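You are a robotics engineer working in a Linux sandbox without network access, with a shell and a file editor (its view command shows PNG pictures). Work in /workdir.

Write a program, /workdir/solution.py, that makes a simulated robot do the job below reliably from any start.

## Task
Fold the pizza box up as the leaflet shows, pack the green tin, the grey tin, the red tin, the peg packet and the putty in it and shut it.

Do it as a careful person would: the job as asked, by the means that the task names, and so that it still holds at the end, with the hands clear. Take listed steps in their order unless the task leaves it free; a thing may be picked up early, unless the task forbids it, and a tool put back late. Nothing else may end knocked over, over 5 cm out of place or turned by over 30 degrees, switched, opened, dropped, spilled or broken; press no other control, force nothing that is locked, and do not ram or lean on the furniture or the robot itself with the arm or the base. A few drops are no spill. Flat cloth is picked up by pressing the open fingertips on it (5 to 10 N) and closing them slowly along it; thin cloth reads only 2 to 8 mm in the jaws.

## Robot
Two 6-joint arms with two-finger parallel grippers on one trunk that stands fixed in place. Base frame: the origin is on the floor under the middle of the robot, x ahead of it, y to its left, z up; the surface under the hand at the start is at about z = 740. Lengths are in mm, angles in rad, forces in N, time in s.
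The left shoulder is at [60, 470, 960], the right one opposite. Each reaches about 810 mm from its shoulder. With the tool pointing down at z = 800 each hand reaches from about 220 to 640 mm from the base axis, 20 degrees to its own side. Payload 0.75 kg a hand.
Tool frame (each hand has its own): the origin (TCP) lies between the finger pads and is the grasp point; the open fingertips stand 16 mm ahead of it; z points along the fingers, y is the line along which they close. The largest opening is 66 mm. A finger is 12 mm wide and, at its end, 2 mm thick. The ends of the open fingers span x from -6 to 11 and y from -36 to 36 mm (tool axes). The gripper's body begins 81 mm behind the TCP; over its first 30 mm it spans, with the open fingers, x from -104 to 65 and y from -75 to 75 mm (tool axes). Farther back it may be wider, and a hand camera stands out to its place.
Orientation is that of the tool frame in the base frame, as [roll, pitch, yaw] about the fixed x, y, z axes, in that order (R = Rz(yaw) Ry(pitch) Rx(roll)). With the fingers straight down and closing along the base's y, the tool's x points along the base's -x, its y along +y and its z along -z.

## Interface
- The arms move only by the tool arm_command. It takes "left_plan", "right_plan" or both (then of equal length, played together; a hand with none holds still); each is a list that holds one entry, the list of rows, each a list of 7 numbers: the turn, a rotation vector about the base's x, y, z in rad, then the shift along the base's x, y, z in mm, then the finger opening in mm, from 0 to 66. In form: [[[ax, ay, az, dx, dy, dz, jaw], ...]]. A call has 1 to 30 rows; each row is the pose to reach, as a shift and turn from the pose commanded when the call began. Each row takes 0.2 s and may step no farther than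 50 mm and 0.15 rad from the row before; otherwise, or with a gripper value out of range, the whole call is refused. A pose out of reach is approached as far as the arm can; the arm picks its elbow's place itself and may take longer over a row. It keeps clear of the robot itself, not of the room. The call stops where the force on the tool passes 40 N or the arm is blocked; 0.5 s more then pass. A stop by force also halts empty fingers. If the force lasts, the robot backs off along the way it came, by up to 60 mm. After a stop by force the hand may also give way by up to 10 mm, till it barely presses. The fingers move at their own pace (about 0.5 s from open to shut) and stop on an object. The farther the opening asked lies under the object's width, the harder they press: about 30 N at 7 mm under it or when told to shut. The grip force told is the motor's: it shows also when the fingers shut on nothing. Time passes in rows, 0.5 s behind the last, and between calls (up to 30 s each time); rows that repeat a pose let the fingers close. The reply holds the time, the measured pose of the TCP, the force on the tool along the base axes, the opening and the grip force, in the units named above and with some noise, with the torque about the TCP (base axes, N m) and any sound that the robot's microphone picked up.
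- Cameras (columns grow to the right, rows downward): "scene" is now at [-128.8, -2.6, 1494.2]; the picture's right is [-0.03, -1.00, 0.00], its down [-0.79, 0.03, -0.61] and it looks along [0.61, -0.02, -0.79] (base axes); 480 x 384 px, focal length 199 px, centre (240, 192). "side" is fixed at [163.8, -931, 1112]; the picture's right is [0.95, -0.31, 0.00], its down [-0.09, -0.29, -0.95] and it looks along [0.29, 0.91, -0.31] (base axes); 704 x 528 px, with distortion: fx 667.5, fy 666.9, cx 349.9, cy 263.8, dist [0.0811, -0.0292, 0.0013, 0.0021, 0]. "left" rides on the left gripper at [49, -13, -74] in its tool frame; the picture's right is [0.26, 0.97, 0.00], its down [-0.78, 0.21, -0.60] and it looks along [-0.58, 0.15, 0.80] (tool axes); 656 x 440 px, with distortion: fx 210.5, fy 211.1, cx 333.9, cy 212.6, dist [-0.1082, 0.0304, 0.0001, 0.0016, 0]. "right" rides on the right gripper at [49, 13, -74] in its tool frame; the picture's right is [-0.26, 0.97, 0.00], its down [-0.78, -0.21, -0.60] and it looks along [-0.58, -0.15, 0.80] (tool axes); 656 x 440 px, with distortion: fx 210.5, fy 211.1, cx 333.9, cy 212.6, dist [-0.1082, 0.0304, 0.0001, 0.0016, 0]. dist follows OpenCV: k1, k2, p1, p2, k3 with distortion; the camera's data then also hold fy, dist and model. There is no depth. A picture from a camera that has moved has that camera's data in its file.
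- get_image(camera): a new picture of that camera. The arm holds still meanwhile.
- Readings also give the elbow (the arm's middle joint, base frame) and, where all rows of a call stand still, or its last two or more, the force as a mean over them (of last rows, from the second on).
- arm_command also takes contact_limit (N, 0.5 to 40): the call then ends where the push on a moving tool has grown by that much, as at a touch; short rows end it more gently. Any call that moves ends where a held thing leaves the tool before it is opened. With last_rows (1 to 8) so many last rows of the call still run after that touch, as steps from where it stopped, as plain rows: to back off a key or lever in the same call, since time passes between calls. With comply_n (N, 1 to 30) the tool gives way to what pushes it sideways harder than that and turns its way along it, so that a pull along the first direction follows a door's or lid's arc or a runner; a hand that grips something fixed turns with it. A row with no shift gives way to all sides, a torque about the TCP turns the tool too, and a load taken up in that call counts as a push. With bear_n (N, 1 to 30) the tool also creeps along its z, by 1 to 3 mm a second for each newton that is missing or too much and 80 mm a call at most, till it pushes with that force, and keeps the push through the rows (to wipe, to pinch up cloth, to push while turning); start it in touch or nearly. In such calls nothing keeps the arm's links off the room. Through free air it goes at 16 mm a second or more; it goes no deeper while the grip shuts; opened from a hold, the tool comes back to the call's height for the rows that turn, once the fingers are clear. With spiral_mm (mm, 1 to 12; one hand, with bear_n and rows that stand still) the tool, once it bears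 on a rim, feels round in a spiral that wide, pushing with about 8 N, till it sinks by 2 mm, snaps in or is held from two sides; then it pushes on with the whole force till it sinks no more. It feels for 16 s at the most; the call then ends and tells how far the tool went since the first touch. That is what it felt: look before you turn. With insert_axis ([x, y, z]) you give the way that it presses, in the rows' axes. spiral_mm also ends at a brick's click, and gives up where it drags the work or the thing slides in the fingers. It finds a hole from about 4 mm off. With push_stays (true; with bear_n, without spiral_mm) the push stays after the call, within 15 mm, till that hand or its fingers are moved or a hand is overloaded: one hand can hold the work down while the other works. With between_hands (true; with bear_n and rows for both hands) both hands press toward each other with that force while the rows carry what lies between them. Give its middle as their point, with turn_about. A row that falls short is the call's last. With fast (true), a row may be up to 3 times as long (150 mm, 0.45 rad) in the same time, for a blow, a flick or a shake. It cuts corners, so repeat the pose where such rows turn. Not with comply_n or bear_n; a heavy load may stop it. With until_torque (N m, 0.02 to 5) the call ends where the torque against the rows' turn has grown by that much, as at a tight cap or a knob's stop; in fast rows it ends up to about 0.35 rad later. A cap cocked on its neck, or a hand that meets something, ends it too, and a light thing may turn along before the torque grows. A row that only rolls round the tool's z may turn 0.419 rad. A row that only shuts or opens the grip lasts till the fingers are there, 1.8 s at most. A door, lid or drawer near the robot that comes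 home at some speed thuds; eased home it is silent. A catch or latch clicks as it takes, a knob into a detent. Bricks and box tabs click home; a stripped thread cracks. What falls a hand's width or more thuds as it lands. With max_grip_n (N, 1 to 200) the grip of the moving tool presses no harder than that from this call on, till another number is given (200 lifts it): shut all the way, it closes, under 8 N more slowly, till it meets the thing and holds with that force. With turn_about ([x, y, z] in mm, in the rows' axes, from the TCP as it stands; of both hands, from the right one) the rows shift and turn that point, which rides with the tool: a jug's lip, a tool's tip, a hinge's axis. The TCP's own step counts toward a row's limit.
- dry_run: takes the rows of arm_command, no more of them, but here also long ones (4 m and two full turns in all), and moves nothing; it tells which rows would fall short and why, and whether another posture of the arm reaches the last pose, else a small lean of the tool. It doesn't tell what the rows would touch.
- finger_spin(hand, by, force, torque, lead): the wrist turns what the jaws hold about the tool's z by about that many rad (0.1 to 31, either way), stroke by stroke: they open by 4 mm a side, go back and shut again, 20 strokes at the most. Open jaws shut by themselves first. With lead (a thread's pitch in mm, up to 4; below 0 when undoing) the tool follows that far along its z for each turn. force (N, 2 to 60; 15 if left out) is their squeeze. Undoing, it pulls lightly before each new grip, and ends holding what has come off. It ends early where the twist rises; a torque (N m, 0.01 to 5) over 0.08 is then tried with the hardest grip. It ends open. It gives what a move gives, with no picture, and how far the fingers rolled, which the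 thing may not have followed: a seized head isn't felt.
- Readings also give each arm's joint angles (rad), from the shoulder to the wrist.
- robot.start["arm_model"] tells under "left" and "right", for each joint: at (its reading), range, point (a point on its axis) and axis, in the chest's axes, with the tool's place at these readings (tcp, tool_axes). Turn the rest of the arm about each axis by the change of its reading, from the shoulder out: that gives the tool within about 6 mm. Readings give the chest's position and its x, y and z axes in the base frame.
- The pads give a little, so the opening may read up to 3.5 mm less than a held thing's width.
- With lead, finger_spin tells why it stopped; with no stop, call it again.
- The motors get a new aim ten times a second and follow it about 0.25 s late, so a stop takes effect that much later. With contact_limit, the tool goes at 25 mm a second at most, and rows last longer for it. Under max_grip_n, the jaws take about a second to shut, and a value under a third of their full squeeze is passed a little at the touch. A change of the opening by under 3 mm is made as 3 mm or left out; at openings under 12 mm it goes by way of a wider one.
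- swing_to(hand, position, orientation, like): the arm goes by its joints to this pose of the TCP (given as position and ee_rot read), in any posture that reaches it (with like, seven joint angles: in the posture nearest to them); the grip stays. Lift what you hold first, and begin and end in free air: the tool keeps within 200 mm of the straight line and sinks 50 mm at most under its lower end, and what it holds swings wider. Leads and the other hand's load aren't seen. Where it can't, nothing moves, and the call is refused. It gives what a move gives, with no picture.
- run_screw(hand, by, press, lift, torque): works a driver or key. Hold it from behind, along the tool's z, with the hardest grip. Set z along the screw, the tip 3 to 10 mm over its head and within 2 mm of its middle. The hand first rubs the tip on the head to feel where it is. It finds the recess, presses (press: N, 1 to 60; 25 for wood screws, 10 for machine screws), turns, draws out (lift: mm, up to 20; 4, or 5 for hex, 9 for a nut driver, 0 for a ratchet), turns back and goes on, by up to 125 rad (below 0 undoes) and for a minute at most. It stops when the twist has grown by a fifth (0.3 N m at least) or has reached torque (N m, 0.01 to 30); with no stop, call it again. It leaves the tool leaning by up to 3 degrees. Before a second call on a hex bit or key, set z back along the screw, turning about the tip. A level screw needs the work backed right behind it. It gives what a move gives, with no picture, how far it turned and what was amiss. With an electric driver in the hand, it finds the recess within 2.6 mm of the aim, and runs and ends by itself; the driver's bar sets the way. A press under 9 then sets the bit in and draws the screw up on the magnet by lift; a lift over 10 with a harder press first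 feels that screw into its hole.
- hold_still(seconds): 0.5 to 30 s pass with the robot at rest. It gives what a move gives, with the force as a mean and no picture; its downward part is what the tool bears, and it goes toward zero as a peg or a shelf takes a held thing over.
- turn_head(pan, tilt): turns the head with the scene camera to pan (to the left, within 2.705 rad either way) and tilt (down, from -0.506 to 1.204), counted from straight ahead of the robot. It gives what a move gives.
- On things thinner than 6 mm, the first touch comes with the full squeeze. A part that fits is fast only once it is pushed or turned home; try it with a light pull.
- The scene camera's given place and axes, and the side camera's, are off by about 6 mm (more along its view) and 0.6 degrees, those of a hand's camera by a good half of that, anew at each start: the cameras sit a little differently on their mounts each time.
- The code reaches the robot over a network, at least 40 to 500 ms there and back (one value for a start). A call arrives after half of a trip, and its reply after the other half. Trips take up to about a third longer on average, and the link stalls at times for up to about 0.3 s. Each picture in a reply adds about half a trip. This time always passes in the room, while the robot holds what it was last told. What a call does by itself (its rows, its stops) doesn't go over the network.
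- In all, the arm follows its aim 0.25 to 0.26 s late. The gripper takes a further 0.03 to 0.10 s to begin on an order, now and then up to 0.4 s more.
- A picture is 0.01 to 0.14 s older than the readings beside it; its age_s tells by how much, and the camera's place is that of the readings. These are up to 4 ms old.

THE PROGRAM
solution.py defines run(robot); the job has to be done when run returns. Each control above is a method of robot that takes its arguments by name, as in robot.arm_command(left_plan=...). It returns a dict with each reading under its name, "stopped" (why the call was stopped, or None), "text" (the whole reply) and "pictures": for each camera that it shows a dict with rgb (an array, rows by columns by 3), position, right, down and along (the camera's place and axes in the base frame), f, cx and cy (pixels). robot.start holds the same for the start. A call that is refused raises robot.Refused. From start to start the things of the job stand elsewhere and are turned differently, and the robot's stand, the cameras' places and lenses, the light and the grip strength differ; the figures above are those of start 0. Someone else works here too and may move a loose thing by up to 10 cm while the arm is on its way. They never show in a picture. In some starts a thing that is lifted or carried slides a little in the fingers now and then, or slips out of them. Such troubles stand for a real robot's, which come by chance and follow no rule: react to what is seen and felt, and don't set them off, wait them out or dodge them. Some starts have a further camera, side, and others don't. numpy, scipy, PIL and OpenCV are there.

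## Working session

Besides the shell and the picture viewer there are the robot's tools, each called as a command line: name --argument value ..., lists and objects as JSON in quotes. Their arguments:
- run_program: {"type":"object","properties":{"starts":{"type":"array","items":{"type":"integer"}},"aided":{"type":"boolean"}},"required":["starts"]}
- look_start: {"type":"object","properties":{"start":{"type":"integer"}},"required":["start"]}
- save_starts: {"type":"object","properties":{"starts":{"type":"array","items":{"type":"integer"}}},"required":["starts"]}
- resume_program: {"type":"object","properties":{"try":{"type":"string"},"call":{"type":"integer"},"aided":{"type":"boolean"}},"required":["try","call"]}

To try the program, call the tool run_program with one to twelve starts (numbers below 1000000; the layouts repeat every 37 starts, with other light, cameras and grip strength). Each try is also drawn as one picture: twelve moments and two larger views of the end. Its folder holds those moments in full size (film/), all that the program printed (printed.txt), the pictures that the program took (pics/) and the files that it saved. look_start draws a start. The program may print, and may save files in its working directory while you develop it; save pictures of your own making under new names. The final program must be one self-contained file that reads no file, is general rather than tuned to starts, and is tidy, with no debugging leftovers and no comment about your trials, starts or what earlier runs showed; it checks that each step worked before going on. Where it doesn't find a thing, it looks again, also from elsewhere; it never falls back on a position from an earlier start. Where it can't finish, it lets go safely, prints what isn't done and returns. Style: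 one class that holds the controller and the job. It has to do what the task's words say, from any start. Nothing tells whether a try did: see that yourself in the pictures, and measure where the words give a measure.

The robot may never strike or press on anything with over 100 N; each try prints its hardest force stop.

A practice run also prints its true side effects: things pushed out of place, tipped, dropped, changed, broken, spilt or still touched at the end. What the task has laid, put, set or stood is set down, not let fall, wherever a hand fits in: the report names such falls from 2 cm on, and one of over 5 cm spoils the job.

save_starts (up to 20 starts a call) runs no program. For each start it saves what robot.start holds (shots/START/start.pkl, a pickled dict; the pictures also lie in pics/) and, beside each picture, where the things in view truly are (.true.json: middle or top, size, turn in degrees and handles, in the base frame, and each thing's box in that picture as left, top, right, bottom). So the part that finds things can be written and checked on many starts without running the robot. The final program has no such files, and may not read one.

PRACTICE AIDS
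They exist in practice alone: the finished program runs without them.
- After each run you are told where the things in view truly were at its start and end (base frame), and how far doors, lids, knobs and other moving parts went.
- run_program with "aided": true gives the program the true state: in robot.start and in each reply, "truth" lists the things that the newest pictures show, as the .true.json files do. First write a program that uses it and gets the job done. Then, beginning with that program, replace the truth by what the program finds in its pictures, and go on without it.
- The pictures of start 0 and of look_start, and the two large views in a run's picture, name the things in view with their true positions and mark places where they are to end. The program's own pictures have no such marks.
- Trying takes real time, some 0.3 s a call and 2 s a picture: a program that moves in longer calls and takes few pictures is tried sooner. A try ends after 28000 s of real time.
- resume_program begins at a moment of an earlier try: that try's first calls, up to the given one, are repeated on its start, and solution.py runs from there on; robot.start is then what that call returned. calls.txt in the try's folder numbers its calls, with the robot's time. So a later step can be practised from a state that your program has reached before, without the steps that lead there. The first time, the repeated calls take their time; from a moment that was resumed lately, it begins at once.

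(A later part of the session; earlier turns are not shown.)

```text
truly, at the start (base frame, mm): pizza box middle [353.0, -59.0, 741.0], turned -172.0 degrees; green tin middle [560.0, 147.0, 752.0], turned 104.0 degrees; pizza box inside top [353.0, -61.0, 743.0], turned -172.0 degrees; grey tin middle [652.0, 121.0, 752.0], turned -80.0 degrees; red tin middle [567.0, -24.0, 752.0], turned -116.0 degrees; peg packet middle [599.0, -389.0, 749.0], turned 126.0 degrees; putty middle [553.0, -154.0, 750.0], turned -105.0 degrees; pizza box back wall middle [369.0, -182.0, 741.0], turned to -0.0 degrees (shut 90.0, open 0.0); pizza box lid middle [384.0, -299.0, 741.0], turned to 0.0 degrees (shut 90.0, open 0.0); pizza box wall top middle [333.0, 92.0, 741.0], turned to -0.0 degrees (shut 90.0, open 0.0); pizza box front wall middle [336.0, 63.0, 741.0], turned to -0.0 degrees (shut 90.0, open 0.0); pizza box inner wall middle [329.0, 122.0, 741.0], turned to -0.0 degrees (shut 90.0, open 0.0); pizza box right back ear middle [252.0, -196.0, 741.0], turned to 0.0 degrees (shut 90.0, open 0.0); pizza box right lid wing middle [278.0, -316.0, 741.0], turned to 0.0 degrees (shut 90.0, open 0.0); pizza box left front ear middle [454.0, 78.0, 741.0], turned to -0.0 degrees (shut 90.0, open 0.0); pizza box left lid wing middle [492.0, -288.0, 741.0], turned to 0.0 degrees (shut 90.0, open 0.0)
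truly, at the end (base frame, mm): pizza box middle [403.0, -11.0, 741.0], turned -177.0 degrees; green tin middle [560.0, 147.0, 752.0], turned 104.0 degrees; pizza box inside top [403.0, -13.0, 743.0], turned -177.0 degrees; grey tin middle [652.0, 121.0, 752.0], turned -80.0 degrees; red tin middle [574.0, -281.0, 752.0], turned -146.0 degrees; peg packet middle [599.0, -389.0, 749.0], turned 126.0 degrees; putty middle [574.0, -191.0, 750.0], turned -105.0 degrees; pizza box right side middle [310.0, -16.0, 768.0], turned to 86.5 degrees (shut 90.0, open 0.0); pizza box back wall middle [409.0, -134.0, 742.0], turned to 0.0 degrees (shut 90.0, open 0.0); pizza box right back ear middle [311.0, -138.0, 768.0], turned to -10.6 degrees (shut 90.0, open 0.0); pizza box inner wall middle [393.0, 171.0, 743.0], turned to 1.1 degrees (shut 90.0, open 0.0); pizza box wall top middle [395.0, 142.0, 742.0], turned to 0.9 degrees (shut 90.0, open 0.0); pizza box left side middle [496.0, -6.0, 768.0], turned to 86.3 degrees (shut 90.0, open 0.0); pizza box front wall middle [397.0, 112.0, 742.0], turned to 0.1 degrees (shut 90.0, open 0.0); pizza box left front ear middle [462.0, 86.0, 770.0], turned to 88.9 degrees (shut 90.0, open 0.0); pizza box left back ear middle [507.0, -128.0, 768.0], turned to -10.1 degrees (shut 90.0, open 0.0)
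truly, parts that move: pizza box back wall turns from 90 (shut) to 0 (open) degrees: -0 at the start, -0 to 0.1 on the way, 0 at the end; pizza box lid turns from 90 (shut) to 0 (open) degrees: 0 at the start, -0.1 to 0 on the way, -0 at the end; pizza box wall top turns from 90 (shut) to 0 (open) degrees: -0 at the start, -0.1 to 0.9 on the way, 0.9 at the end; pizza box front wall turns from 90 (shut) to 0 (open) degrees: -0 at the start, -0 to 0.9 on the way, 0.1 at the end; pizza box inner wall turns from 90 (shut) to 0 (open) degrees: -0 at the start, -0 to 1.1 on the way, 1.1 at the end; pizza box right back ear turns from 90 (shut) to 0 (open) degrees: 0 at the start, -24.4 to 0.4 on the way, -10.6 at the end; pizza box right lid wing turns from 90 (shut) to 0 (open) degrees: 0 at the start, 0 to 0.2 on the way, 0.2 at the end; pizza box left front ear turns from 90 (shut) to 0 (open) degrees: -0 at the start, -24 to 149.9 on the way, 88.9 at the end

start 38: the program ran to its end; ended at 1014 s after 423 calls; force stops 1, the hardest at 40 N; side effects: none; picture: runs/062_start38/film.png
truly, at the start (base frame, mm): pizza box middle [308.0, 9.0, 741.0], turned 180.0 degrees; green tin middle [674.0, 145.0, 752.0], turned -70.0 degrees; pizza box inside top [308.0, 7.0, 743.0], turned 180.0 degrees; grey tin middle [573.0, 90.0, 752.0], turned 92.0 degrees; red tin middle [562.0, -20.0, 752.0], turned -136.0 degrees; peg packet middle [550.0, -162.0, 749.0], turned 4.0 degrees; putty middle [532.0, -234.0, 750.0], turned -14.0 degrees; model hull middle [385.0, 630.0, 776.0], turned -90.0 degrees; mast tower middle [507.0, 680.0, 771.0], turned -90.0 degrees; bridge middle [507.0, 760.0, 759.0], turned -90.0 degrees; pizza box back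 wall middle [308.0, -114.0, 741.0], turned to -0.0 degrees (shut 90.0, open 0.0); mast platform middle [507.0, 605.0, 750.0], turned -90.0 degrees; pizza box lid middle [308.0, -232.0, 741.0], turned to 0.0 degrees (shut 90.0, open 0.0); pizza box left back ear middle [426.0, -113.0, 741.0], turned to 0.0 degrees (shut 90.0, open 0.0); mast middle [507.0, 538.0, 761.0], turned -90.0 degrees; pizza box right back ear middle [190.0, -113.0, 741.0], turned to 0.0 degrees (shut 90.0, open 0.0)
truly, at the end (base frame, mm): pizza box middle [339.0, -11.0, 741.0], turned -180.0 degrees; green tin middle [339.0, 34.0, 755.0], turned 50.0 degrees; pizza box inside top [339.0, -13.0, 743.0], turned -180.0 degrees; grey tin middle [392.0, 20.0, 755.0], turned 122.0 degrees; red tin middle [282.0, 9.0, 755.0], turned -168.0 degrees; peg packet middle [373.0, -50.0, 752.0], turned -91.0 degrees; putty middle [306.0, -48.0, 753.0], turned 30.0 degrees; pizza box wall top middle [339.0, 83.0, 795.0], turned to 87.7 degrees (shut 90.0, open 0.0); pizza box left front ear middle [401.0, 83.0, 768.0], turned to 89.6 degrees (shut 90.0, open 0.0); pizza box front wall middle [339.0, 86.0, 768.0], turned to 89.5 degrees (shut 90.0, open 0.0); pizza box inner wall middle [339.0, 79.0, 769.0], turned to 91.6 degrees (shut 90.0, open 0.0); pizza box lid flap middle [339.0, 74.0, 769.0], turned to 86.4 degrees (shut 90.0, open 0.0); pizza box right front ear middle [277.0, 82.0, 768.0], turned to 89.6 degrees (shut 90.0, open 0.0); pizza box lid middle [339.0, -18.0, 793.0], turned to 93.4 degrees (shut 90.0, open 0.0); pizza box left lid wing middle [426.0, -14.0, 772.0], turned to 89.1 degrees (shut 90.0, open 0.0); pizza box left side middle [431.0, -10.0, 768.0], turned to 89.6 degrees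 (shut 90.0, open 0.0)
truly, parts that move: pizza box back wall turns from 90 (shut) to 0 (open) degrees: -0 at the start, -0.8 to 90.5 on the way, 87.7 at the end; pizza box lid turns from 90 (shut) to 0 (open) degrees: 0 at the start, -10.1 to 93.4 on the way, 93.4 at the end; pizza box left back ear turns from 90 (shut) to 0 (open) degrees: 0 at the start, -25.2 to 149.9 on the way, 89.5 at the end; pizza box right back ear turns from 90 (shut) to 0 (open) degrees: 0 at the start, -14 to 149.4 on the way, 89.5 at the end; pizza box left lid wing turns from 90 (shut) to 0 (open) degrees: 0 at the start, 0 to 151.9 on the way, 89.1 at the end; pizza box front wall turns from 90 (shut) to 0 (open) degrees: -0 at the start, -0 to 90.6 on the way, 89.5 at the end; pizza box wall top turns from 90 (shut) to 0 (open) degrees: -0 at the start, -0.1 to 97 on the way, 87.7 at the end; pizza box inner wall turns from 90 (shut) to 0 (open) degrees: -0 at the start, -1.6 to 111.1 on the way, 91.6 at the end

start 40: the program ran to its end; ended at 914 s after 365 calls; force stops 0; side effects: none; picture: runs/062_start40/film.png
truly, at the start (base frame, mm): pizza box middle [341.0, 61.0, 741.0], turned 157.0 degrees; green tin middle [546.0, 63.0, 752.0], turned 76.0 degrees; pizza box inside top [340.0, 59.0, 743.0], turned 157.0 degrees; grey tin middle [630.0, 233.0, 752.0], turned -35.0 degrees; red tin middle [460.0, 296.0, 752.0], turned 56.0 degrees; peg packet middle [526.0, -8.0, 749.0], turned -145.0 degrees; putty middle [527.0, -203.0, 750.0], turned 128.0 degrees; pizza box inner wall middle [411.0, 229.0, 741.0], turned to -0.0 degrees (shut 90.0, open 0.0); pizza box wall top middle [400.0, 202.0, 741.0], turned to -0.0 degrees (shut 90.0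, open 0.0); pizza box front wall middle [389.0, 174.0, 741.0], turned to -0.0 degrees (shut 90.0, open 0.0); pizza box right front ear middle [279.0, 219.0, 741.0], turned to -0.0 degrees (shut 90.0, open 0.0); pizza box back wall middle [293.0, -53.0, 741.0], turned to -0.0 degrees (shut 90.0, open 0.0); pizza box left front ear middle [497.0, 128.0, 741.0], turned to -0.0 degrees (shut 90.0, open 0.0); pizza box right back ear middle [185.0, -7.0, 741.0], turned to 0.0 degrees (shut 90.0, open 0.0); pizza box lid middle [247.0, -162.0, 741.0], turned to 0.0 degrees (shut 90.0, open 0.0); pizza box left back ear middle [402.0, -98.0, 741.0], turned to 0.0 degrees (shut 90.0, open 0.0)
truly, at the end (base frame, mm): pizza box middle [341.0, -7.0, 741.0], turned -179.0 degrees; green tin middle [338.0, 35.0, 755.0], turned -134.0 degrees; pizza box inside top [341.0, -9.0, 743.0], turned -179.0 degrees; grey tin middle [392.0, 9.0, 755.0], turned -35.0 degrees; red tin middle [284.0, 10.0, 755.0], turned 57.0 degrees; peg packet middle [376.0, -45.0, 752.0], turned -89.0 degrees; putty middle [307.0, -49.0, 753.0], turned -149.0 degrees; pizza box wall top middle [339.0, 86.0, 795.0], turned to 88.5 degrees (shut 90.0, open 0.0); pizza box left front ear middle [402.0, 87.0, 768.0], turned to 89.6 degrees (shut 90.0, open 0.0); pizza box front wall middle [339.0, 89.0, 768.0], turned to 89.5 degrees (shut 90.0, open 0.0); pizza box lid flap middle [340.0, 78.0, 771.0], turned to 86.8 degrees (shut 90.0, open 0.0); pizza box inner wall middle [339.0, 82.0, 769.0], turned to 90.7 degrees (shut 90.0, open 0.0); pizza box right front ear middle [277.0, 85.0, 768.0], turned to 89.6 degrees (shut 90.0, open 0.0); pizza box lid middle [341.0, -15.0, 794.0], turned to 92.9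 degrees (shut 90.0, open 0.0); pizza box left lid wing middle [429.0, -9.0, 773.0], turned to 89.2 degrees (shut 90.0, open 0.0); pizza box left side middle [433.0, -6.0, 768.0], turned to 89.6 degrees (shut 90.0, open 0.0)
truly, parts that move: pizza box inner wall turns from 90 (shut) to 0 (open) degrees: -0 at the start, -0 to 110.9 on the way, 90.7 at the end; pizza box wall top turns from 90 (shut) to 0 (open) degrees: -0 at the start, -0 to 96.8 on the way, 88.5 at the end; pizza box front wall turns from 90 (shut) to 0 (open) degrees: -0 at the start, -0 to 90.6 on the way, 89.5 at the end; pizza box right front ear turns from 90 (shut) to 0 (open) degrees: -0 at the start, -17.6 to 150 on the way, 89.6 at the end; pizza box back wall turns from 90 (shut) to 0 (open) degrees: -0 at the start, -0.6 to 90.5 on the way, 87.6 at the end; pizza box left front ear turns from 90 (shut) to 0 (open) degrees: -0 at the start, -24.5 to 150.2 on the way, 89.6 at the end; pizza box right back ear turns from 90 (shut) to 0 (open) degrees: 0 at the start, -17.6 to 149.4 on the way, 89.5 at the end; pizza box lid turns from 90 (shut) to 0 (open) degrees: 0 at the start, -3.3 to 92.9 on the way, 92.9 at the end
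```

```bash
cd /workdir; ./s 062
```

```text
== /workdir/runs/062_start14
Trouble with laying the blank out: the fingers missed the peg packet
Trouble with locking the front wall: the tabs haven't clicked home
Trouble with locking the front wall: the tabs haven't clicked home
Trouble with locking the front wall: the tabs haven't clicked home
Trouble with locking the front wall: the tabs haven't clicked home
FAILED 7 locking the front wall
real 1019
== /workdir/runs/062_start15
  !! call 78 stopped: stopped in row 7 (left hand): the force on the tool passed its limit at 40 N (the readings are from after the stop); the command
FINISHED
real 1422
== /workdir/runs/062_start16
Trouble with the front wall: the inner wall isn't between the fingers
FINISHED
real 1521
== /workdir/runs/062_start17
Trouble with packing the putty: the putty isn't where it seemed to be
Trouble with packing the putty: the putty isn't where it seemed to be
Trouble with packing the putty: the putty isn't where it seemed to be
Trouble with packing the putty: the putty isn't where it seemed to be
FAILED 18 packing the putty
real 1632
== /workdir/runs/062_start18
  !! call 115 stopped: stopped in row 8 (left hand): the force on the tool passed its limit at 40 N (the readings are from after the stop); the comman
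Trouble with the near side: the near side stands at only 1 degrees
FINISHED
real 1622
== /workdir/runs/062_start19
Trouble with the far wing: the far wing stands at only 85 degrees
FINISHED
real 1715
== /workdir/runs/062_start2
FINISHED
real 1393
== /workdir/runs/062_start37
  !! call 98 stopped: stopped in row 7 (left hand): the force on the tool passed its limit at 40 N (the readings are from after the stop); the command
  !! call 105 stopped: stopped in row 7 (left hand): the force on the tool passed its limit at 40 N (the readings are from after the stop); the comman
Trouble with the far side: the far side stands at only 1 degrees
  !! call 153 stopped: stopped in row 9 (left hand): the force on the tool passed its limit at 40 N (the readings are from after the stop); the comman
Trouble with the near side: the near side stands at only 9 degrees
Trouble with the front wall: the inner wall isn't between the fingers
Trouble with the front wall: the inner wall isn't between the fingers
Trouble with the front wall: the inner wall isn't between the fingers
Trouble with the front wall: the inner wall isn't between the fingers
FAILED 6 the front wall
real 1180
== /workdir/runs/062_start38
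  !! call 101 stopped: stopped in row 7 (left hand): the force on the tool passed its limit at 40 N (the readings are from after the stop); the comman
Trouble with the near side: the near side stands at only -0 degrees
Trouble with the front wall: the inner wall isn't between the fingers
FINISHED
real 1615
== /workdir/runs/062_start40
FINISHED
real 1425
== /workdir/runs/062_start6
FINISHED
real 1468
== /workdir/runs/062_start8
  !! call 91 stopped: stopped in row 8 (left hand): the force on the tool passed its limit at 40 N (the readings are from after the stop); the command
  !! call 98 stopped: stopped in row 8 (left hand): the force on the tool passed its limit at 40 N (the readings are from after the stop); the command
Trouble with the far side: the far side stands at only -1 degrees
FINISHED
real 1491
```

```bash
cd /workdir; cat runs/062_start14/out.txt | cut -c1-220
```

```text
== STEP 0 finding the blank
frame offset [-0.1  2.5 -0. ]
[30] calibrated [ 90  89  86  88  87  89  96  90  98  86  84  97  88  94  97  93  83 100] | box=378 170 741 y-17 t0
CHECKPOINT 0 call 31 t 41.3 real 125
== STEP 1 laying the blank out
[42] spot green tin [575.2 116.2   0. ] 1.27 err [ 1.4 -0.2  0. ] z 752 tilt 0 |
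[42] spot grey tin [689.  252.5   0. ] 0.84 err [-3.9  1.1  0. ] z 752 tilt 0 |
[42] spot red tin [ 510.2 -117.5    0. ] 1.13 err [-0.5 -0.9  0. ] z 752 tilt 0 |
[42] spot peg packet [537.  -18.2   2.1] 1.00 err [0.2 1.3 0.2] z 749 tilt 0 |
[42] spot putty [ 580.6 -137.6    1.9] 1.00 err [ 1.8 -0.   1.9] z 750 tilt 0 |
[42] plan red tin [ 510.2 -117.5    0. ] right lean (0, 0) w 33.0 to [ 574.  -235.     5.8] cost 26 |
[45] glance [ 487.8 -160.     0. ] 0.40 err [3.  1.6 0. ] z 752 tilt 0 |
[45] plan red tin [ 487.8 -160.     0. ] right lean (0, 0) w 33.0 to [ 574.  -235.     3.1] cost 25 |
[48] glance [ 485.2 -162.5    0. ] 1.01 err [ 0.5 -0.9  0. ] z 752 tilt 0 |
[50] took R [ 201.1 -291.5    1.8] e[ 0.4 -2.6 -2.7] g31 f[-4 -2  4] |
[53] set R [ 306.  -333.9    1.6] e[-0.8 -1.6 -1.9] g31 f[0 0 3] |
[56] glance [ 572.8 -236.2    3.1] 0.92 err [4.  0.3 0. ] z 752 tilt 0 |
[56] plan peg packet [537.  -18.2   2.1] right lean (30, 0) w 53.0 to [ 530. -372.    1.] cost 104 |
[58] glance [549.1 -25.2   1.2] 0.68 err [ 12.3  -5.7 -47.9] z 749 tilt 0 |
[58] plan peg packet [549.1 -25.2   1.2] right lean (30, 0) w 36.0 to [ 530. -372.    1.] cost 68 |
[61] glance [538.8 -30.2   0.4] 0.36 err [  2.  -10.7  83.9] z 749 tilt 0 |
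[64] spot peg packet [537.  -18.5   2.1] 1.00 err [0.1 1.1 0.2] z 749 tilt 0 |
[64] plan peg packet [537.  -18.5   2.1] right lean (25, 0) w 53.0 to [ 530. -372.    1.] cost 103 |
[67] glance [541.2 -25.4   2.1] 0.61 err [ 4.4 -5.8  2.5] z 749 tilt 0 |
[69] missed R [ 223.5 -133.6   19. ] e[ 6.7  4.6 12.2] g0 f[0 1 6] |
Trouble with laying the blank out: the fingers missed the peg packet
[75] fit 0.92 [377.9 172.5 -17.1] err [-0.  0. -0.] 
[84] spot green tin [575.2 116.2   0. ] 1.27 err [ 1.4 -0.2  0. ] z 752 tilt 0 |
[84] spot grey tin [689.  251.2   0. ] 0.94 err [-3.9 -0.1  0. ] z 752 tilt 0 |
[84] spot red tin [ 570.2 -237.5    0. ] 1.22 err [ 1.5 -0.9  0. ] z 752 tilt 0 |
[84] spot peg packet [538.6  -9.2   2.1] 1.00 err [0.8 0.4 1.5] z 749 tilt 0 |
[84] spot putty [ 581.4 -138.    -1.3] 1.00 err [ 2.6 -0.4  0.8] z 750 tilt 0 |
[84] plan peg packet [538.6  -9.2   2.1] right lean (30, 0) w 53.0 to [ 530. -372.    1.] cost 107 |
[87] glance [539.6 -12.4   2.1] 0.56 err [ 1.8 -2.8  0.2] z 749 tilt 0 |
[89] took R [ 214.2 -125.5    9.8] e[1.9 0.1 2.7] g51 f[-5 -5  3] |
[91] set R [ 311.9 -476.4    9.1] e[1.9 0.7 2.9] g51 f[-6 -1  8] |
[94] glance [ 530.8 -372.4    1. ] 0.96 err [ 3.  -0.8  1.6] z 749 tilt 0 |
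[104] spot green tin [576.5 117.5   0. ] 1.23 err [2.6 1.1 0. ] z 752 tilt 0 |
[104] spot grey tin [689.  251.2   0. ] 0.89 err [-3.9 -0.1  0. ] z 752 tilt 0 |
[104] spot red tin [ 571.5 -237.5    0. ] 1.07 err [ 2.7 -0.9  0. ] z 752 tilt 0 |
[104] spot peg packet [ 531.6 -372.5    1. ] 1.00 err [ 3.9 -0.9  0.5] z 749 tilt 0 |
[104] spot putty [ 581.  -138.2    1.9] 1.00 err [ 2.3 -0.6  0.7] z 750 tilt 0 |
[108] fit 0.92 [378.  172.5 -17. ] err [ 0.1  0.1 -0. ] 
[110] dragged L [ 0.  52.4  4.7] e[5.  1.  1.5] g0 f[-6 13 12] R [  65.  -226.9    3.1] e[ 1.8 -5.4 -0.1] g0 f[4 6 2] | box=395 15 741 y-9 t0
[114] fit 0.96 [395.9  16.6  -8.2] err [1.1 0.1 0.9] 
[116] dragged L [-2.1 68.6  4.1] e[4.2 1.6 1.3] g0 f[-4 14  9] R [  59.2 -208.5    3.3] e[ 1.4 -1.6 -0.3] g0 f[-9 -2  8] | box=399 -9 741 y-3 t0
[120] fit 0.97 [400.2  -7.3  -3. ] err [1.3 0.2 0. ] 
[122] dragged L [-14.7  61.7   5.4] e[-8.6 -7.7  2.6] g0 f[ 4 -4  1] R [  56.4 -205.9    3.1] e[ 0.8 -0.9 -0.5] g0 f[-10  -4   9] | box=402 -11 742 y-3 t0
[126] fit 0.97 [402.9  -8.2  -2.2] err [ 1.1  0.3 -0.2] 
[136] spot green tin [574.  116.2   0. ] 1.16 err [ 0.1 -0.2  0. ] z 752 tilt 0 | box=402 -11 742 y-2 t0
[136] spot grey tin [689.  251.2   0. ] 0.88 err [-3.9 -0.1  0. ] z 752 tilt 0 |
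[136] spot red tin [ 570.2 -237.5    0. ] 1.23 err [ 1.5 -0.9  0. ] z 752 tilt 0 |
[136] spot peg packet [ 531.  -371.9    1. ] 1.00 err [ 3.3 -0.3 -1.8] z 749 tilt 0 |
[136] spot putty [ 580.8 -138.     1.9] 1.00 err [ 2.  -0.4  1.4] z 750 tilt 0 |
CHECKPOINT 1 call 137 t 268.8 real 546
== STEP 2 the far side
[141] lifted R [103.  -14.9  32.8] e[-1.5 -3.9  0.8] g66 f[21  1  0] L [ 2.2 29.3  5.6] e[-0.5 -2.3  1.6] g0 f[-5 -2 26] | FS=31 box=400 -10 741 y-4 t0
[144] 75 R [ 73.1 -11.   47.7] e[-0.5  0.  -0.7] g66 f[12  8 -4] | FS=74
[146] 135 L [ 2.4 29.4  5.5] e[-0.4 -2.2  1.5] g0 f[-5 -4 25] R [ 42.2 -13.4  32. ] e[ 1.4 -0.3  1.9] g37 f[9 3 8] | FBE=-26 FFE=-26 FS=146
[151] fit 0.85 [401.   -6.9  -3.4] err [ 1.2 -0.3  0.6] FS=88(87) FFE=0(-12)
CHECKPOINT 2 call 152 t 320.6 real 621
== STEP 3 the near side
[156] lifted R [-104.9  -11.1   29.7] e[-0.4 -0.  -2.4] g66 f[-20  -2  -2] L [-1.2 32.2  5.4] e[1.6 0.6 1.5] g0 f[13 -3 27] | FFE=-12 FS=87 NS=26 box=402 -9 741 y-3 t0
[159] 75 R [-85.  -10.9  41.9] e[-11.4   0.1  -6.5] g66 f[-9 -6  1] | NS=60
[161] 135 L [-1.5 32.1  5.5] e[1.3 0.5 1.6] g0 f[10 -3 28] R [-45.1 -10.7  31. ] e[-4.3  2.4  0.9] g37 f[-9 -2  9] | NBE=-14 NFE=-14 NS=141
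[166] fit 0.84 [402.2  -6.2  -2.8] err [0.4 0.3 0.2] NS=86(84) FFE=0(-12)
CHECKPOINT 3 call 167 t 371.1 real 698
== STEP 4 the far front ear
[170] pinch far front ear L [101.9 128.6  33.5] e[-0.2  0.7 -2.5] g2 f[-6  5  2] | FBE=-12 FFE=-14 FS=89 NBE=-1.1 NS=84
[172] pinch far front ear L [72.7 60.9 33.9] e[-2.  -1.1 -2.1] g2 f[-10  10   0] | FFE=149 FS=90
[178] fit 0.91 [401.8  -7.3  -2.7] err [1.  0.2 0.3] FFE=101(89)
CHECKPOINT 4 call 179 t 409.6 real 753
== STEP 5 the near front ear
[183] pinch near front ear L [-103.5  127.8   35.1] e[-0.3 -0.2 -0.9] g2 f[1 0 3] | FS=87 NFE=-15 NS=86 box=401 -10 741 y-3 t0
[185] pinch near front ear L [-73.4  62.1  36.1] e[2.4 0.1 0.1] g2 f[0 4 1] | FFE=89 NFE=149 NS=89
[191] fit 0.91 [401.6  -8.1  -2.7] err [ 0.8 -0.6  0.4] NFE=95(89) FFE=101(89)
CHECKPOINT 5 call 192 t 452.3 real 814
== STEP 6 the front wall
[197] under L [  5.2 187.    3.9] e[0.2 0.2 1.6] g41 f[ 1  5 -1] | NFE=89 NS=84 box=400 -11 741 y-3 t0
[198] 90 L [  6.1  82.3 113.2] e[1.1 0.1 2.5] g40 f[-6  7  3] | front=64 inner=12 top=36
[199] rest L [  5.  189.7  71.1] e[ 0.  -0.9  1.5] g40 f[ 6 -4 -5] | NBE=-1.0 front=25 inner=0.7 top=14
[201] pinch inner wall L [  3.8 166.2  55. ] e[-1.2  1.  -1.1] g2 f[-6  5  4] | front=32
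[202] creased L [  4.4 127.7  75.4] e[-0.6  0.9  2.3] g2 f[-8  9  4] | front=47 inner=13 top=41
[203] up L [ 4.6 93.7 89.2] e[-0.4  3.5  0.5] g2 f[-9 12  2] | front=84 inner=0 top=19
[204] over 15 L [ 5.8 70.6 89.3] e[0.8 0.9 2.2] g30 f[ 6 -7  0] | front=87 inner=3.1 top=24
[205] over 35 L [ 6.2 59.  85.3] e[ 1.2 -0.4  2.1] g30 f[ 7 -5  1] | FFE=90 NFE=92 front=91 inner=7 top=33
[206] over 60 L [ 6.2 50.2 76.6] e[1.2 0.2 2.6] g30 f[0 2 5] | FFE=91 NFE=94 inner=12 top=50
[207] over 85 L [ 6.3 46.1 65. ] e[1.3 0.1 3.3] g30 f[ 5 -7  3] | FFE=93 FS=88 NFE=98 NS=86 top=73
[208] open L [ 4.5 86.6 60.9] e[-0.5 -3.2  0. ] g64 f[ 7 -9  2] | FFE=89 NFE=89 NS=88 front=86 inner=8 top=86
[209] pliers L [ 1.  82.   8.7] e[-4.  -4.  -5.3] g40 f[ 2 -4  2] | FFE=90 FS=90 NFE=90 NS=90 front=89 inner=51 top=97
[210] squeezed L [ 1.7 93.3  5.6] e[-3.3  7.3 -8.4] g9 f[-4  6  7] | FS=89 NS=88 front=90 inner=110 top=70
[211] squeezed L [ 1.7 93.6  5.6] e[-3.3  1.6 -7.4] g9 f[-6  9  0] | inner=109 top=72
[212] squeezed L [ 1.9 95.2  6.5] e[-3.1  3.2 -6.5] g12 f[-10  14   3] | FS=90 back=0.7 box=400 -11 742 y-3 t0 front=91 inner=108 top=73
[219] fit 0.89 [401.5 -10.9  -3.5] err [ 0.7 -1.4  0.6] front=95(90) top=80(70) NFE=95(90) FFE=101(90) inner=100(108)
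CHECKPOINT 6 call 220 t 516.5 real 910
== STEP 7 locking the front wall
[223] pressed L [ 0.6 90.3 58.3] e[ 0.6 -1.9  3.3] g65 f[ 3 -1 33] | FS=89 back=-0 box=401 -12 742 y-4 t0 front=90 inner=107 top=71
Trouble with locking the front wall: the tabs haven't clicked home
[230] fit 0.90 [401.6 -10.8  -3.5] err [ 0.8 -1.2  0.6] front=94(90) NS=91(88) top=90(70) NFE=95(90) FFE=101(90) inner=90(108)
[233] pressed L [ 0.2 91.1 58.4] e[ 0.2 -1.1  3.4] g66 f[ 5 -4 34] | FS=88 box=402 -12 741 y-4 t0
Trouble with locking the front wall: the tabs haven't clicked home
[240] fit 0.88 [402.  -11.6  -3.5] err [ 0.2 -2.1  0.5] front=94(90) NS=91(88) top=90(70) NFE=95(90) FFE=101(90) inner=90(107)
[243] pressed L [-1.1 91.9 58.2] e[-1.1 -0.3  3.2] g65 f[ 1  2 34] | inner=106
Trouble with locking the front wall: the tabs haven't clicked home
[250] fit 0.91 [402.  -11.4  -3.5] err [ 0.2 -1.9  0.5] front=94(90) NS=91(88) top=90(70) NFE=95(90) FFE=101(90) inner=90(106)
[253] pressed L [ 2.2 93.9 58.1] e[2.2 1.7 3.1] g66 f[ 4 -4 35] | box=403 -13 741 y-4 t0 inner=105
Trouble with locking the front wall: the tabs haven't clicked home
FAILED 7 locking the front wall
[258] end | inner=106 top=70
real 1019
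```

```bash
cd /workdir; cat runs/062_start37/out.txt | cut -c1-200 | grep -v "spot "
```

```text
== STEP 0 finding the blank
frame offset [-0.9  1.4 -0.5]
[30] calibrated [ 97  87  96  98  92  88  87  93  88  87  94  98  98  97  96  99 100  97] | box=353 -59 741 y8 t0
CHECKPOINT 0 call 31 t 46.1 real 133
== STEP 1 laying the blank out
[34] plan putty [ 553.3 -155.2    1.3] right lean (5, 0) w 34.0 to [ 574.  -190.     1.3] cost 35 |
[36] glance [ 552.8 -153.1    1.3] 0.94 err [ 1.5  1.2 -0. ] z 750 tilt 0 |
[38] took R [ 185.7 -119.4    2. ] e[-1.   0.7 -3. ] g33 f[3 2 3] |
[40] set R [ 201.6 -159.6    2.1] e[-1.3 -0.  -1.9] g33 f[0 0 2] |
[43] glance [ 573.8 -190.1    1.3] 0.94 err [ 2.7  1.3 -0. ] z 750 tilt 0 |
[43] plan red tin [567.8 -23.8   0. ] right lean (25, 0) w 33.0 to [ 574.  -280.     5.8] cost 72 |
[46] glance [566.5 -22.5   0. ] 1.16 err [0.1 1.9 0. ] z 752 tilt 0 |
[48] took R [222.8   8.9   7. ] e[1.8 0.6 0.2] g31 f[-2 -2  2] |
[50] set R [ 195.6 -251.     6.7] e[ 0.6 -0.9  1. ] g31 f[-5 -2  4] |
[53] glance [ 574.  -280.     5.8] 0.99 err [2.7 1.4 0. ] z 752 tilt 0 |
[66] fit 0.96 [352.2 -57.5   7.6] err [0.1 0.  0. ] 
[68] dragged L [10.  82.3  2.8] e[10.   7.8  0.2] g0 f[ 6 -9  0] R [  57.1 -200.2    2.8] e[ 0.4  0.9 -0.9] g0 f[-8 -7  6] | box=371 -31 742 y6 t0
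[72] fit 0.95 [371.  -31.7   6.2] err [0.7 1.1 0.7] 
[74] dragged L [-5.4 69.3  2.9] e[-3.3 -2.7  0.3] g0 f[-8  4  8] R [  56.2 -203.1    2.5] e[ 1.   0.4 -1.1] g0 f[-6 -7  7] | box=387 -21 742 y3 t0
[78] fit 0.95 [387.2 -18.6   2.7] err [0.7 1.3 0.2] 
[80] dragged L [-5.9 70.1  3. ] e[-1.8 -0.5  0.2] g0 f[-9  6  8] R [  54.5 -204.8    2.7] e[-0.3 -0.4 -1. ] g0 f[-5 -8  7] | box=392 -16 741 y1 t0
[84] fit 0.93 [392.  -13.8   1.4] err [0.5 1.1 0.9] 
CHECKPOINT 1 call 94 t 190.5 real 421
== STEP 2 the far side
  !! call 98 stopped: stopped in row 7 (left hand): the force on the tool passed its limit at 40 N (the readings are from after the stop); the commanded pose is now the measured one
[102] lifted R [42.3 22.6 17.9] e[-62.2  33.7 -14.1] g66 f[ 9  6 -4] L [ 4.  31.6  4.9] e[ 1.3 -0.   1. ] g0 f[-4 -1 22] | box=388 -15 741 y0 t0
  !! call 105 stopped: stopped in row 7 (left hand): the force on the tool passed its limit at 40 N (the readings are from after the stop); the commanded pose is now the measured one
[109] lifted R [38.2 22.2 15.4] e[-66.3  33.2 -16.6] g66 f[ 9  6 -4] L [ 3.1 30.8  4.9] e[ 0.4 -0.8  1. ] g0 f[-3 -1 18] | box=386 -15 741 y0 t0 front=0.6
[112] lifted R [33.6 22.8 13.3] e[-70.9  33.9 -18.7] g66 f[ 6  7 -4] L [-0.7 31.1  4.8] e[-3.4 -0.5  0.9] g0 f[-6  3 24] | box=378 -15 741 y-3 t0 front=0.9
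[115] 75 R [63.9 -4.9 46.5] e[-9.8  6.1 -1.9] g66 f[ 9  6 -5] | FS=0.6
[117] 135 L [-0.2 31.   4.7] e[-3.  -0.6  0.8] g0 f[-7  1 22] R [ 18.  -10.6  14.5] e[-22.8   2.5 -15.7] g36 f[1 1 3] | box=379 -15 741 y-3 t0 front=0.8
[122] fit 0.91 [380.3 -12.8  -2.9] err [0.8 1.  0.5] 
Trouble with the far side: the far side stands at only 1 degrees
[128] fit 0.91 [380.3 -12.8  -2.9] err [0.8 1.  0.5] 
[132] lifted R [100.2 -13.4  35.2] e[-4.3 -2.4  3.1] g66 f[20  0  0] L [ 1.4 31.1  4.6] e[-1.3 -0.5  0.7] g0 f[-6  0 29] | FS=35 box=378 -15 741 y-4 t0
[135] 75 R [ 73.  -11.7  45.6] e[-0.6 -0.6 -2.8] g64 f[11  7 -6] | FS=74
[137] 135 L [ 1.8 31.2  4.6] e[-1.  -0.5  0.7] g0 f[-7  0 26] R [ 42.2 -13.6  31. ] e[ 1.4 -0.5  0.8] g37 f[ 8  2 10] | FBE=-24 FFE=-24 FS=145 front=0
[142] fit 0.84 [378.9 -13.1  -4.2] err [0.4 0.7 0.3] FFE=0(-10) FS=87(86)
CHECKPOINT 2 call 143 t 330.8 real 636
== STEP 3 the near side
[145] dragged L [-2.3 70.5  2.9] e[1.8 0.5 0.2] g0 f[-10   8   8] R [  58.7 -205.6    2.6] e[ 0.7 -1.3 -1.1] g0 f[-10  -6   6] | FBE=-10 FFE=-10 FS=86 box=393 -15 741 y-2 t0
[149] fit 0.84 [393.7 -13.   -1.7] err [0.2 0.9 0.8] FFE=0(-10)
  !! call 153 stopped: stopped in row 9 (left hand): the force on the tool passed its limit at 40 N (the readings are from after the stop); the commanded pose is now the measured one
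[157] lifted R [-44.6 -27.3  40.7] e[ 59.9 -16.3   8.7] g66 f[-1  0 -3] L [-0.3 32.8  4.8] e[2.5 1.2 0.9] g0 f[ 7 -1 21] | NS=0.8 box=401 -12 741 y1 t0
[160] lifted R [-93.2 -15.9  28.5] e[11.3 -4.9 -3.6] g66 f[-18  -3  -3] L [ 3.  36.7  4.7] e[5.8 5.1 0.8] g0 f[ 7  1 23] | NS=25 box=407 -8 741 y3 t0
[163] 75 R [-63.3 -14.1  49.2] e[10.3 -3.1  0.7] g66 f[-4 -5  1] | NS=8
[165] 135 L [ 2.7 36.9  4.7] e[5.5 5.3 0.8] g0 f[ 8  1 24] R [-27.5 -24.5  22.6] e[ 13.3 -11.4  -7.5] g36 f[-4 -3  4] | box=406 -8 741 y3 t0
[170] fit 0.80 [406.1  -7.    2.9] err [0.5 1.  0.4] FFE=0(-10)
Trouble with the near side: the near side stands at only 9 degrees
[176] fit 0.80 [406.1  -7.    3. ] err [0.5 1.1 0.4] FFE=0(-10)
[180] 75 R [-78.8  -9.1  47. ] e[-5.2  1.9 -1.4] g66 f[-9 -4  2] | NS=72 box=406 -9 741 y3 t0
[182] 135 L [-2.6 31.7  4.4] e[0.2 0.1 0.4] g0 f[ 8 -3 25] R [-44.5  -9.7  31. ] e[-3.7  3.4  0.8] g37 f[-10  -7  11] | NBE=-24 NFE=-24 NS=145 box=405 -9 741 y3 t0
[187] fit 0.76 [405.1  -6.7   3.1] err [0.6 1.3 0.6] FFE=0(-10) NFE=0(-11) NS=88(86)
[187] fit 0.71 [405.2  -6.7   3.1] err [0.6 1.3 0.6] FFE=0(-10) NFE=0(-11) NS=-37(86)
[187] fit 0.71 [405.2  -6.7   3.1] err [0.6 1.3 0.6] FFE=0(-10) NFE=0(-11) NS=-37(86)
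[187] fit 0.76 [405.1  -6.7   3.1] err [0.6 1.4 0.6] FFE=0(-10) NFE=0(-11) NS=88(86)
[187] fit 0.71 [405.2  -6.7   3.1] err [0.6 1.3 0.6] FFE=0(-10) NFE=0(-11) NS=-37(86)
[187] fit 0.71 [405.2  -6.7   3.1] err [0.6 1.3 0.6] FFE=0(-10) NFE=0(-11) NS=-38(86)
[187] fit 0.76 [405.1  -6.7   3.1] err [0.6 1.3 0.6] FFE=0(-10) NFE=0(-11) NS=88(86)
[187] fit 0.76 [405.1  -6.7   3.1] err [0.6 1.3 0.6] FFE=0(-10) NFE=0(-11) NS=88(86)
[187] fit 0.76 [405.1  -6.7   3.1] err [0.6 1.3 0.6] FFE=0(-10) NFE=0(-11) NS=88(86)
[187] fit 0.76 [405.1  -6.7   3.1] err [0.6 1.3 0.6] FFE=0(-10) NFE=0(-11) NS=88(86)
[187] fit 0.76 [405.1  -6.7   3.1] err [0.6 1.3 0.6] FFE=0(-10) NFE=0(-11) NS=88(86)
[187] fit 0.72 [405.2  -6.7   3.1] err [0.6 1.3 0.6] FFE=0(-10) NFE=0(-11) NS=-63(86)
[187] fit 0.71 [405.2  -6.7   3.1] err [0.7 1.3 0.6] FFE=0(-10) NFE=0(-11) NS=-37(86)
[187] fit 0.76 [405.2  -6.7   3.1] err [0.6 1.3 0.6] FFE=0(-10) NFE=0(-11) NS=88(86)
[187] fit 0.76 [405.2  -6.7   3.1] err [0.6 1.3 0.6] FFE=0(-10) NFE=0(-11) NS=88(86)
[187] fit 0.59 [405.2  -6.7   3.1] err [0.7 1.3 0.6] FFE=0(-10) NFE=0(-11) NS=100(86)
[187] fit 0.76 [405.1  -6.7   3.1] err [0.6 1.3 0.6] FFE=0(-10) NFE=0(-11) NS=88(86)
[187] fit 0.71 [405.2  -6.7   3.1] err [0.6 1.3 0.6] FFE=0(-10) NFE=0(-11) NS=-37(86)
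[187] fit 0.71 [405.2  -6.7   3.1] err [0.7 1.3 0.6] FFE=0(-10) NFE=0(-11) NS=-37(86)
[187] fit 0.71 [405.2  -6.7   3.1] err [0.7 1.3 0.6] FFE=0(-10) NFE=0(-11) NS=-37(86)
[187] fit 0.71 [405.2  -6.7   3.1] err [0.6 1.3 0.6] FFE=0(-10) NFE=0(-11) NS=-38(86)
CHECKPOINT 3 call 188 t 467.0 real 833
== STEP 4 the far front ear
[191] pinch far front ear L [102.1 128.6  34.1] e[-0.7  0.6 -1.9] g2 f[-3  0  6] | FFE=-15 FS=88 NBE=-11 NS=86
[193] pinch far front ear L [71.4 58.6 34.6] e[-4.  -3.4 -1.4] g2 f[-9  7 -1] | FFE=149 FS=90
[199] fit 0.82 [405.1  -7.6   3.1] err [0.5 0.4 0.5] FFE=97(89) NFE=0(-11)
CHECKPOINT 4 call 200 t 507.4 real 898
== STEP 5 the near front ear
[204] pinch near front ear L [-102.1  127.7   36.6] e[ 0.  -0.2  0.6] g2 f[0 0 6] | FS=86 NFE=-15 NS=90 box=405 -10 741 y3 t0
[206] pinch near front ear L [-73.7  59.6  36.8] e[ 1.1 -2.4  0.8] g2 f[-3  3  0] | FFE=89 NFE=149 NS=89
[212] fit 0.88 [404.5  -8.1   3. ] err [-0.   0.9  0.5] FFE=97(89) NFE=95(89)
CHECKPOINT 5 call 213 t 553.2 real 961
== STEP 6 the front wall
[218] under L [  3.7 194.1  -0. ] e[-1.3  7.3 -2.3] g40 f[-5 12 -5] | NS=87
[219] 90 L [  3.1  79.6 111.3] e[-1.9 -2.6  0.6] g39 f[-6  4  0] | NFE=89
[220] rest L [  4.9 190.5  69.6] e[-0.1 -0.1 -0. ] g39 f[ 5 -3 -2] |
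[222] pinch inner wall L [  5.4 165.5  55.5] e[ 0.4  0.3 -0.6] g0 f[-4  3  2] | box=404 -10 741 y3 t0
Trouble with the front wall: the inner wall isn't between the fingers
[228] fit 0.89 [404.   -8.4   3. ] err [0.5 0.7 0.5] front=1(0) FFE=97(89) NFE=95(89)
[233] under L [  3.7 194.2   0.2] e[-1.3  7.4 -2.1] g40 f[-5 11 -4] |
[234] 90 L [  3.4  80.4 111.3] e[-1.6 -1.8  0.6] g39 f[-5  5  1] |
[235] rest L [  5.9 190.2  69.5] e[ 0.9 -0.4 -0.1] g39 f[ 5 -3 -3] |
[237] pinch inner wall L [  6.1 165.4  55.9] e[ 1.1  0.3 -0.2] g0 f[-2  1  1] |
Trouble with the front wall: the inner wall isn't between the fingers
[243] fit 0.89 [403.9  -8.4   3. ] err [0.4 0.6 0.5] front=1(0) FFE=97(89) NFE=95(89)
[248] under L [  3.6 194.2   0.2] e[-1.4  7.4 -2.1] g40 f[-6 12 -4] |
[249] 90 L [  1.9  79.9 110.8] e[-3.1 -2.4  0.1] g39 f[-4  4  0] |
[250] rest L [  5.3 190.2  69.1] e[ 0.3 -0.4 -0.6] g39 f[ 5 -2 -4] |
[252] pinch inner wall L [  5.1 165.1  55.6] e[ 0.1 -0.1 -0.5] g0 f[-4  2  2] |
Trouble with the front wall: the inner wall isn't between the fingers
[258] fit 0.87 [403.1  -9.1   3. ] err [0.5 0.9 0.5] front=0(0) FFE=97(89) NFE=95(89)
[263] under L [  4.3 185.6   3.4] e[-0.7 -1.2  1.1] g40 f[-3  8 -1] | box=403 -11 741 y3 t0
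[264] 90 L [  1.8  79.1 110.7] e[-3.2 -3.1  0. ] g39 f[-6  5  1] | top=0.9
[265] rest L [  4.6 190.6  69.2] e[-0.4  0.  -0.5] g39 f[ 6 -3 -3] | inner=1.1
[267] pinch inner wall L [  6.2 164.6  55.9] e[ 1.2 -0.6 -0.2] g0 f[-3  2  3] |
Trouble with the front wall: the inner wall isn't between the fingers
FAILED 6 the front wall
[271] end |
real 1180
```

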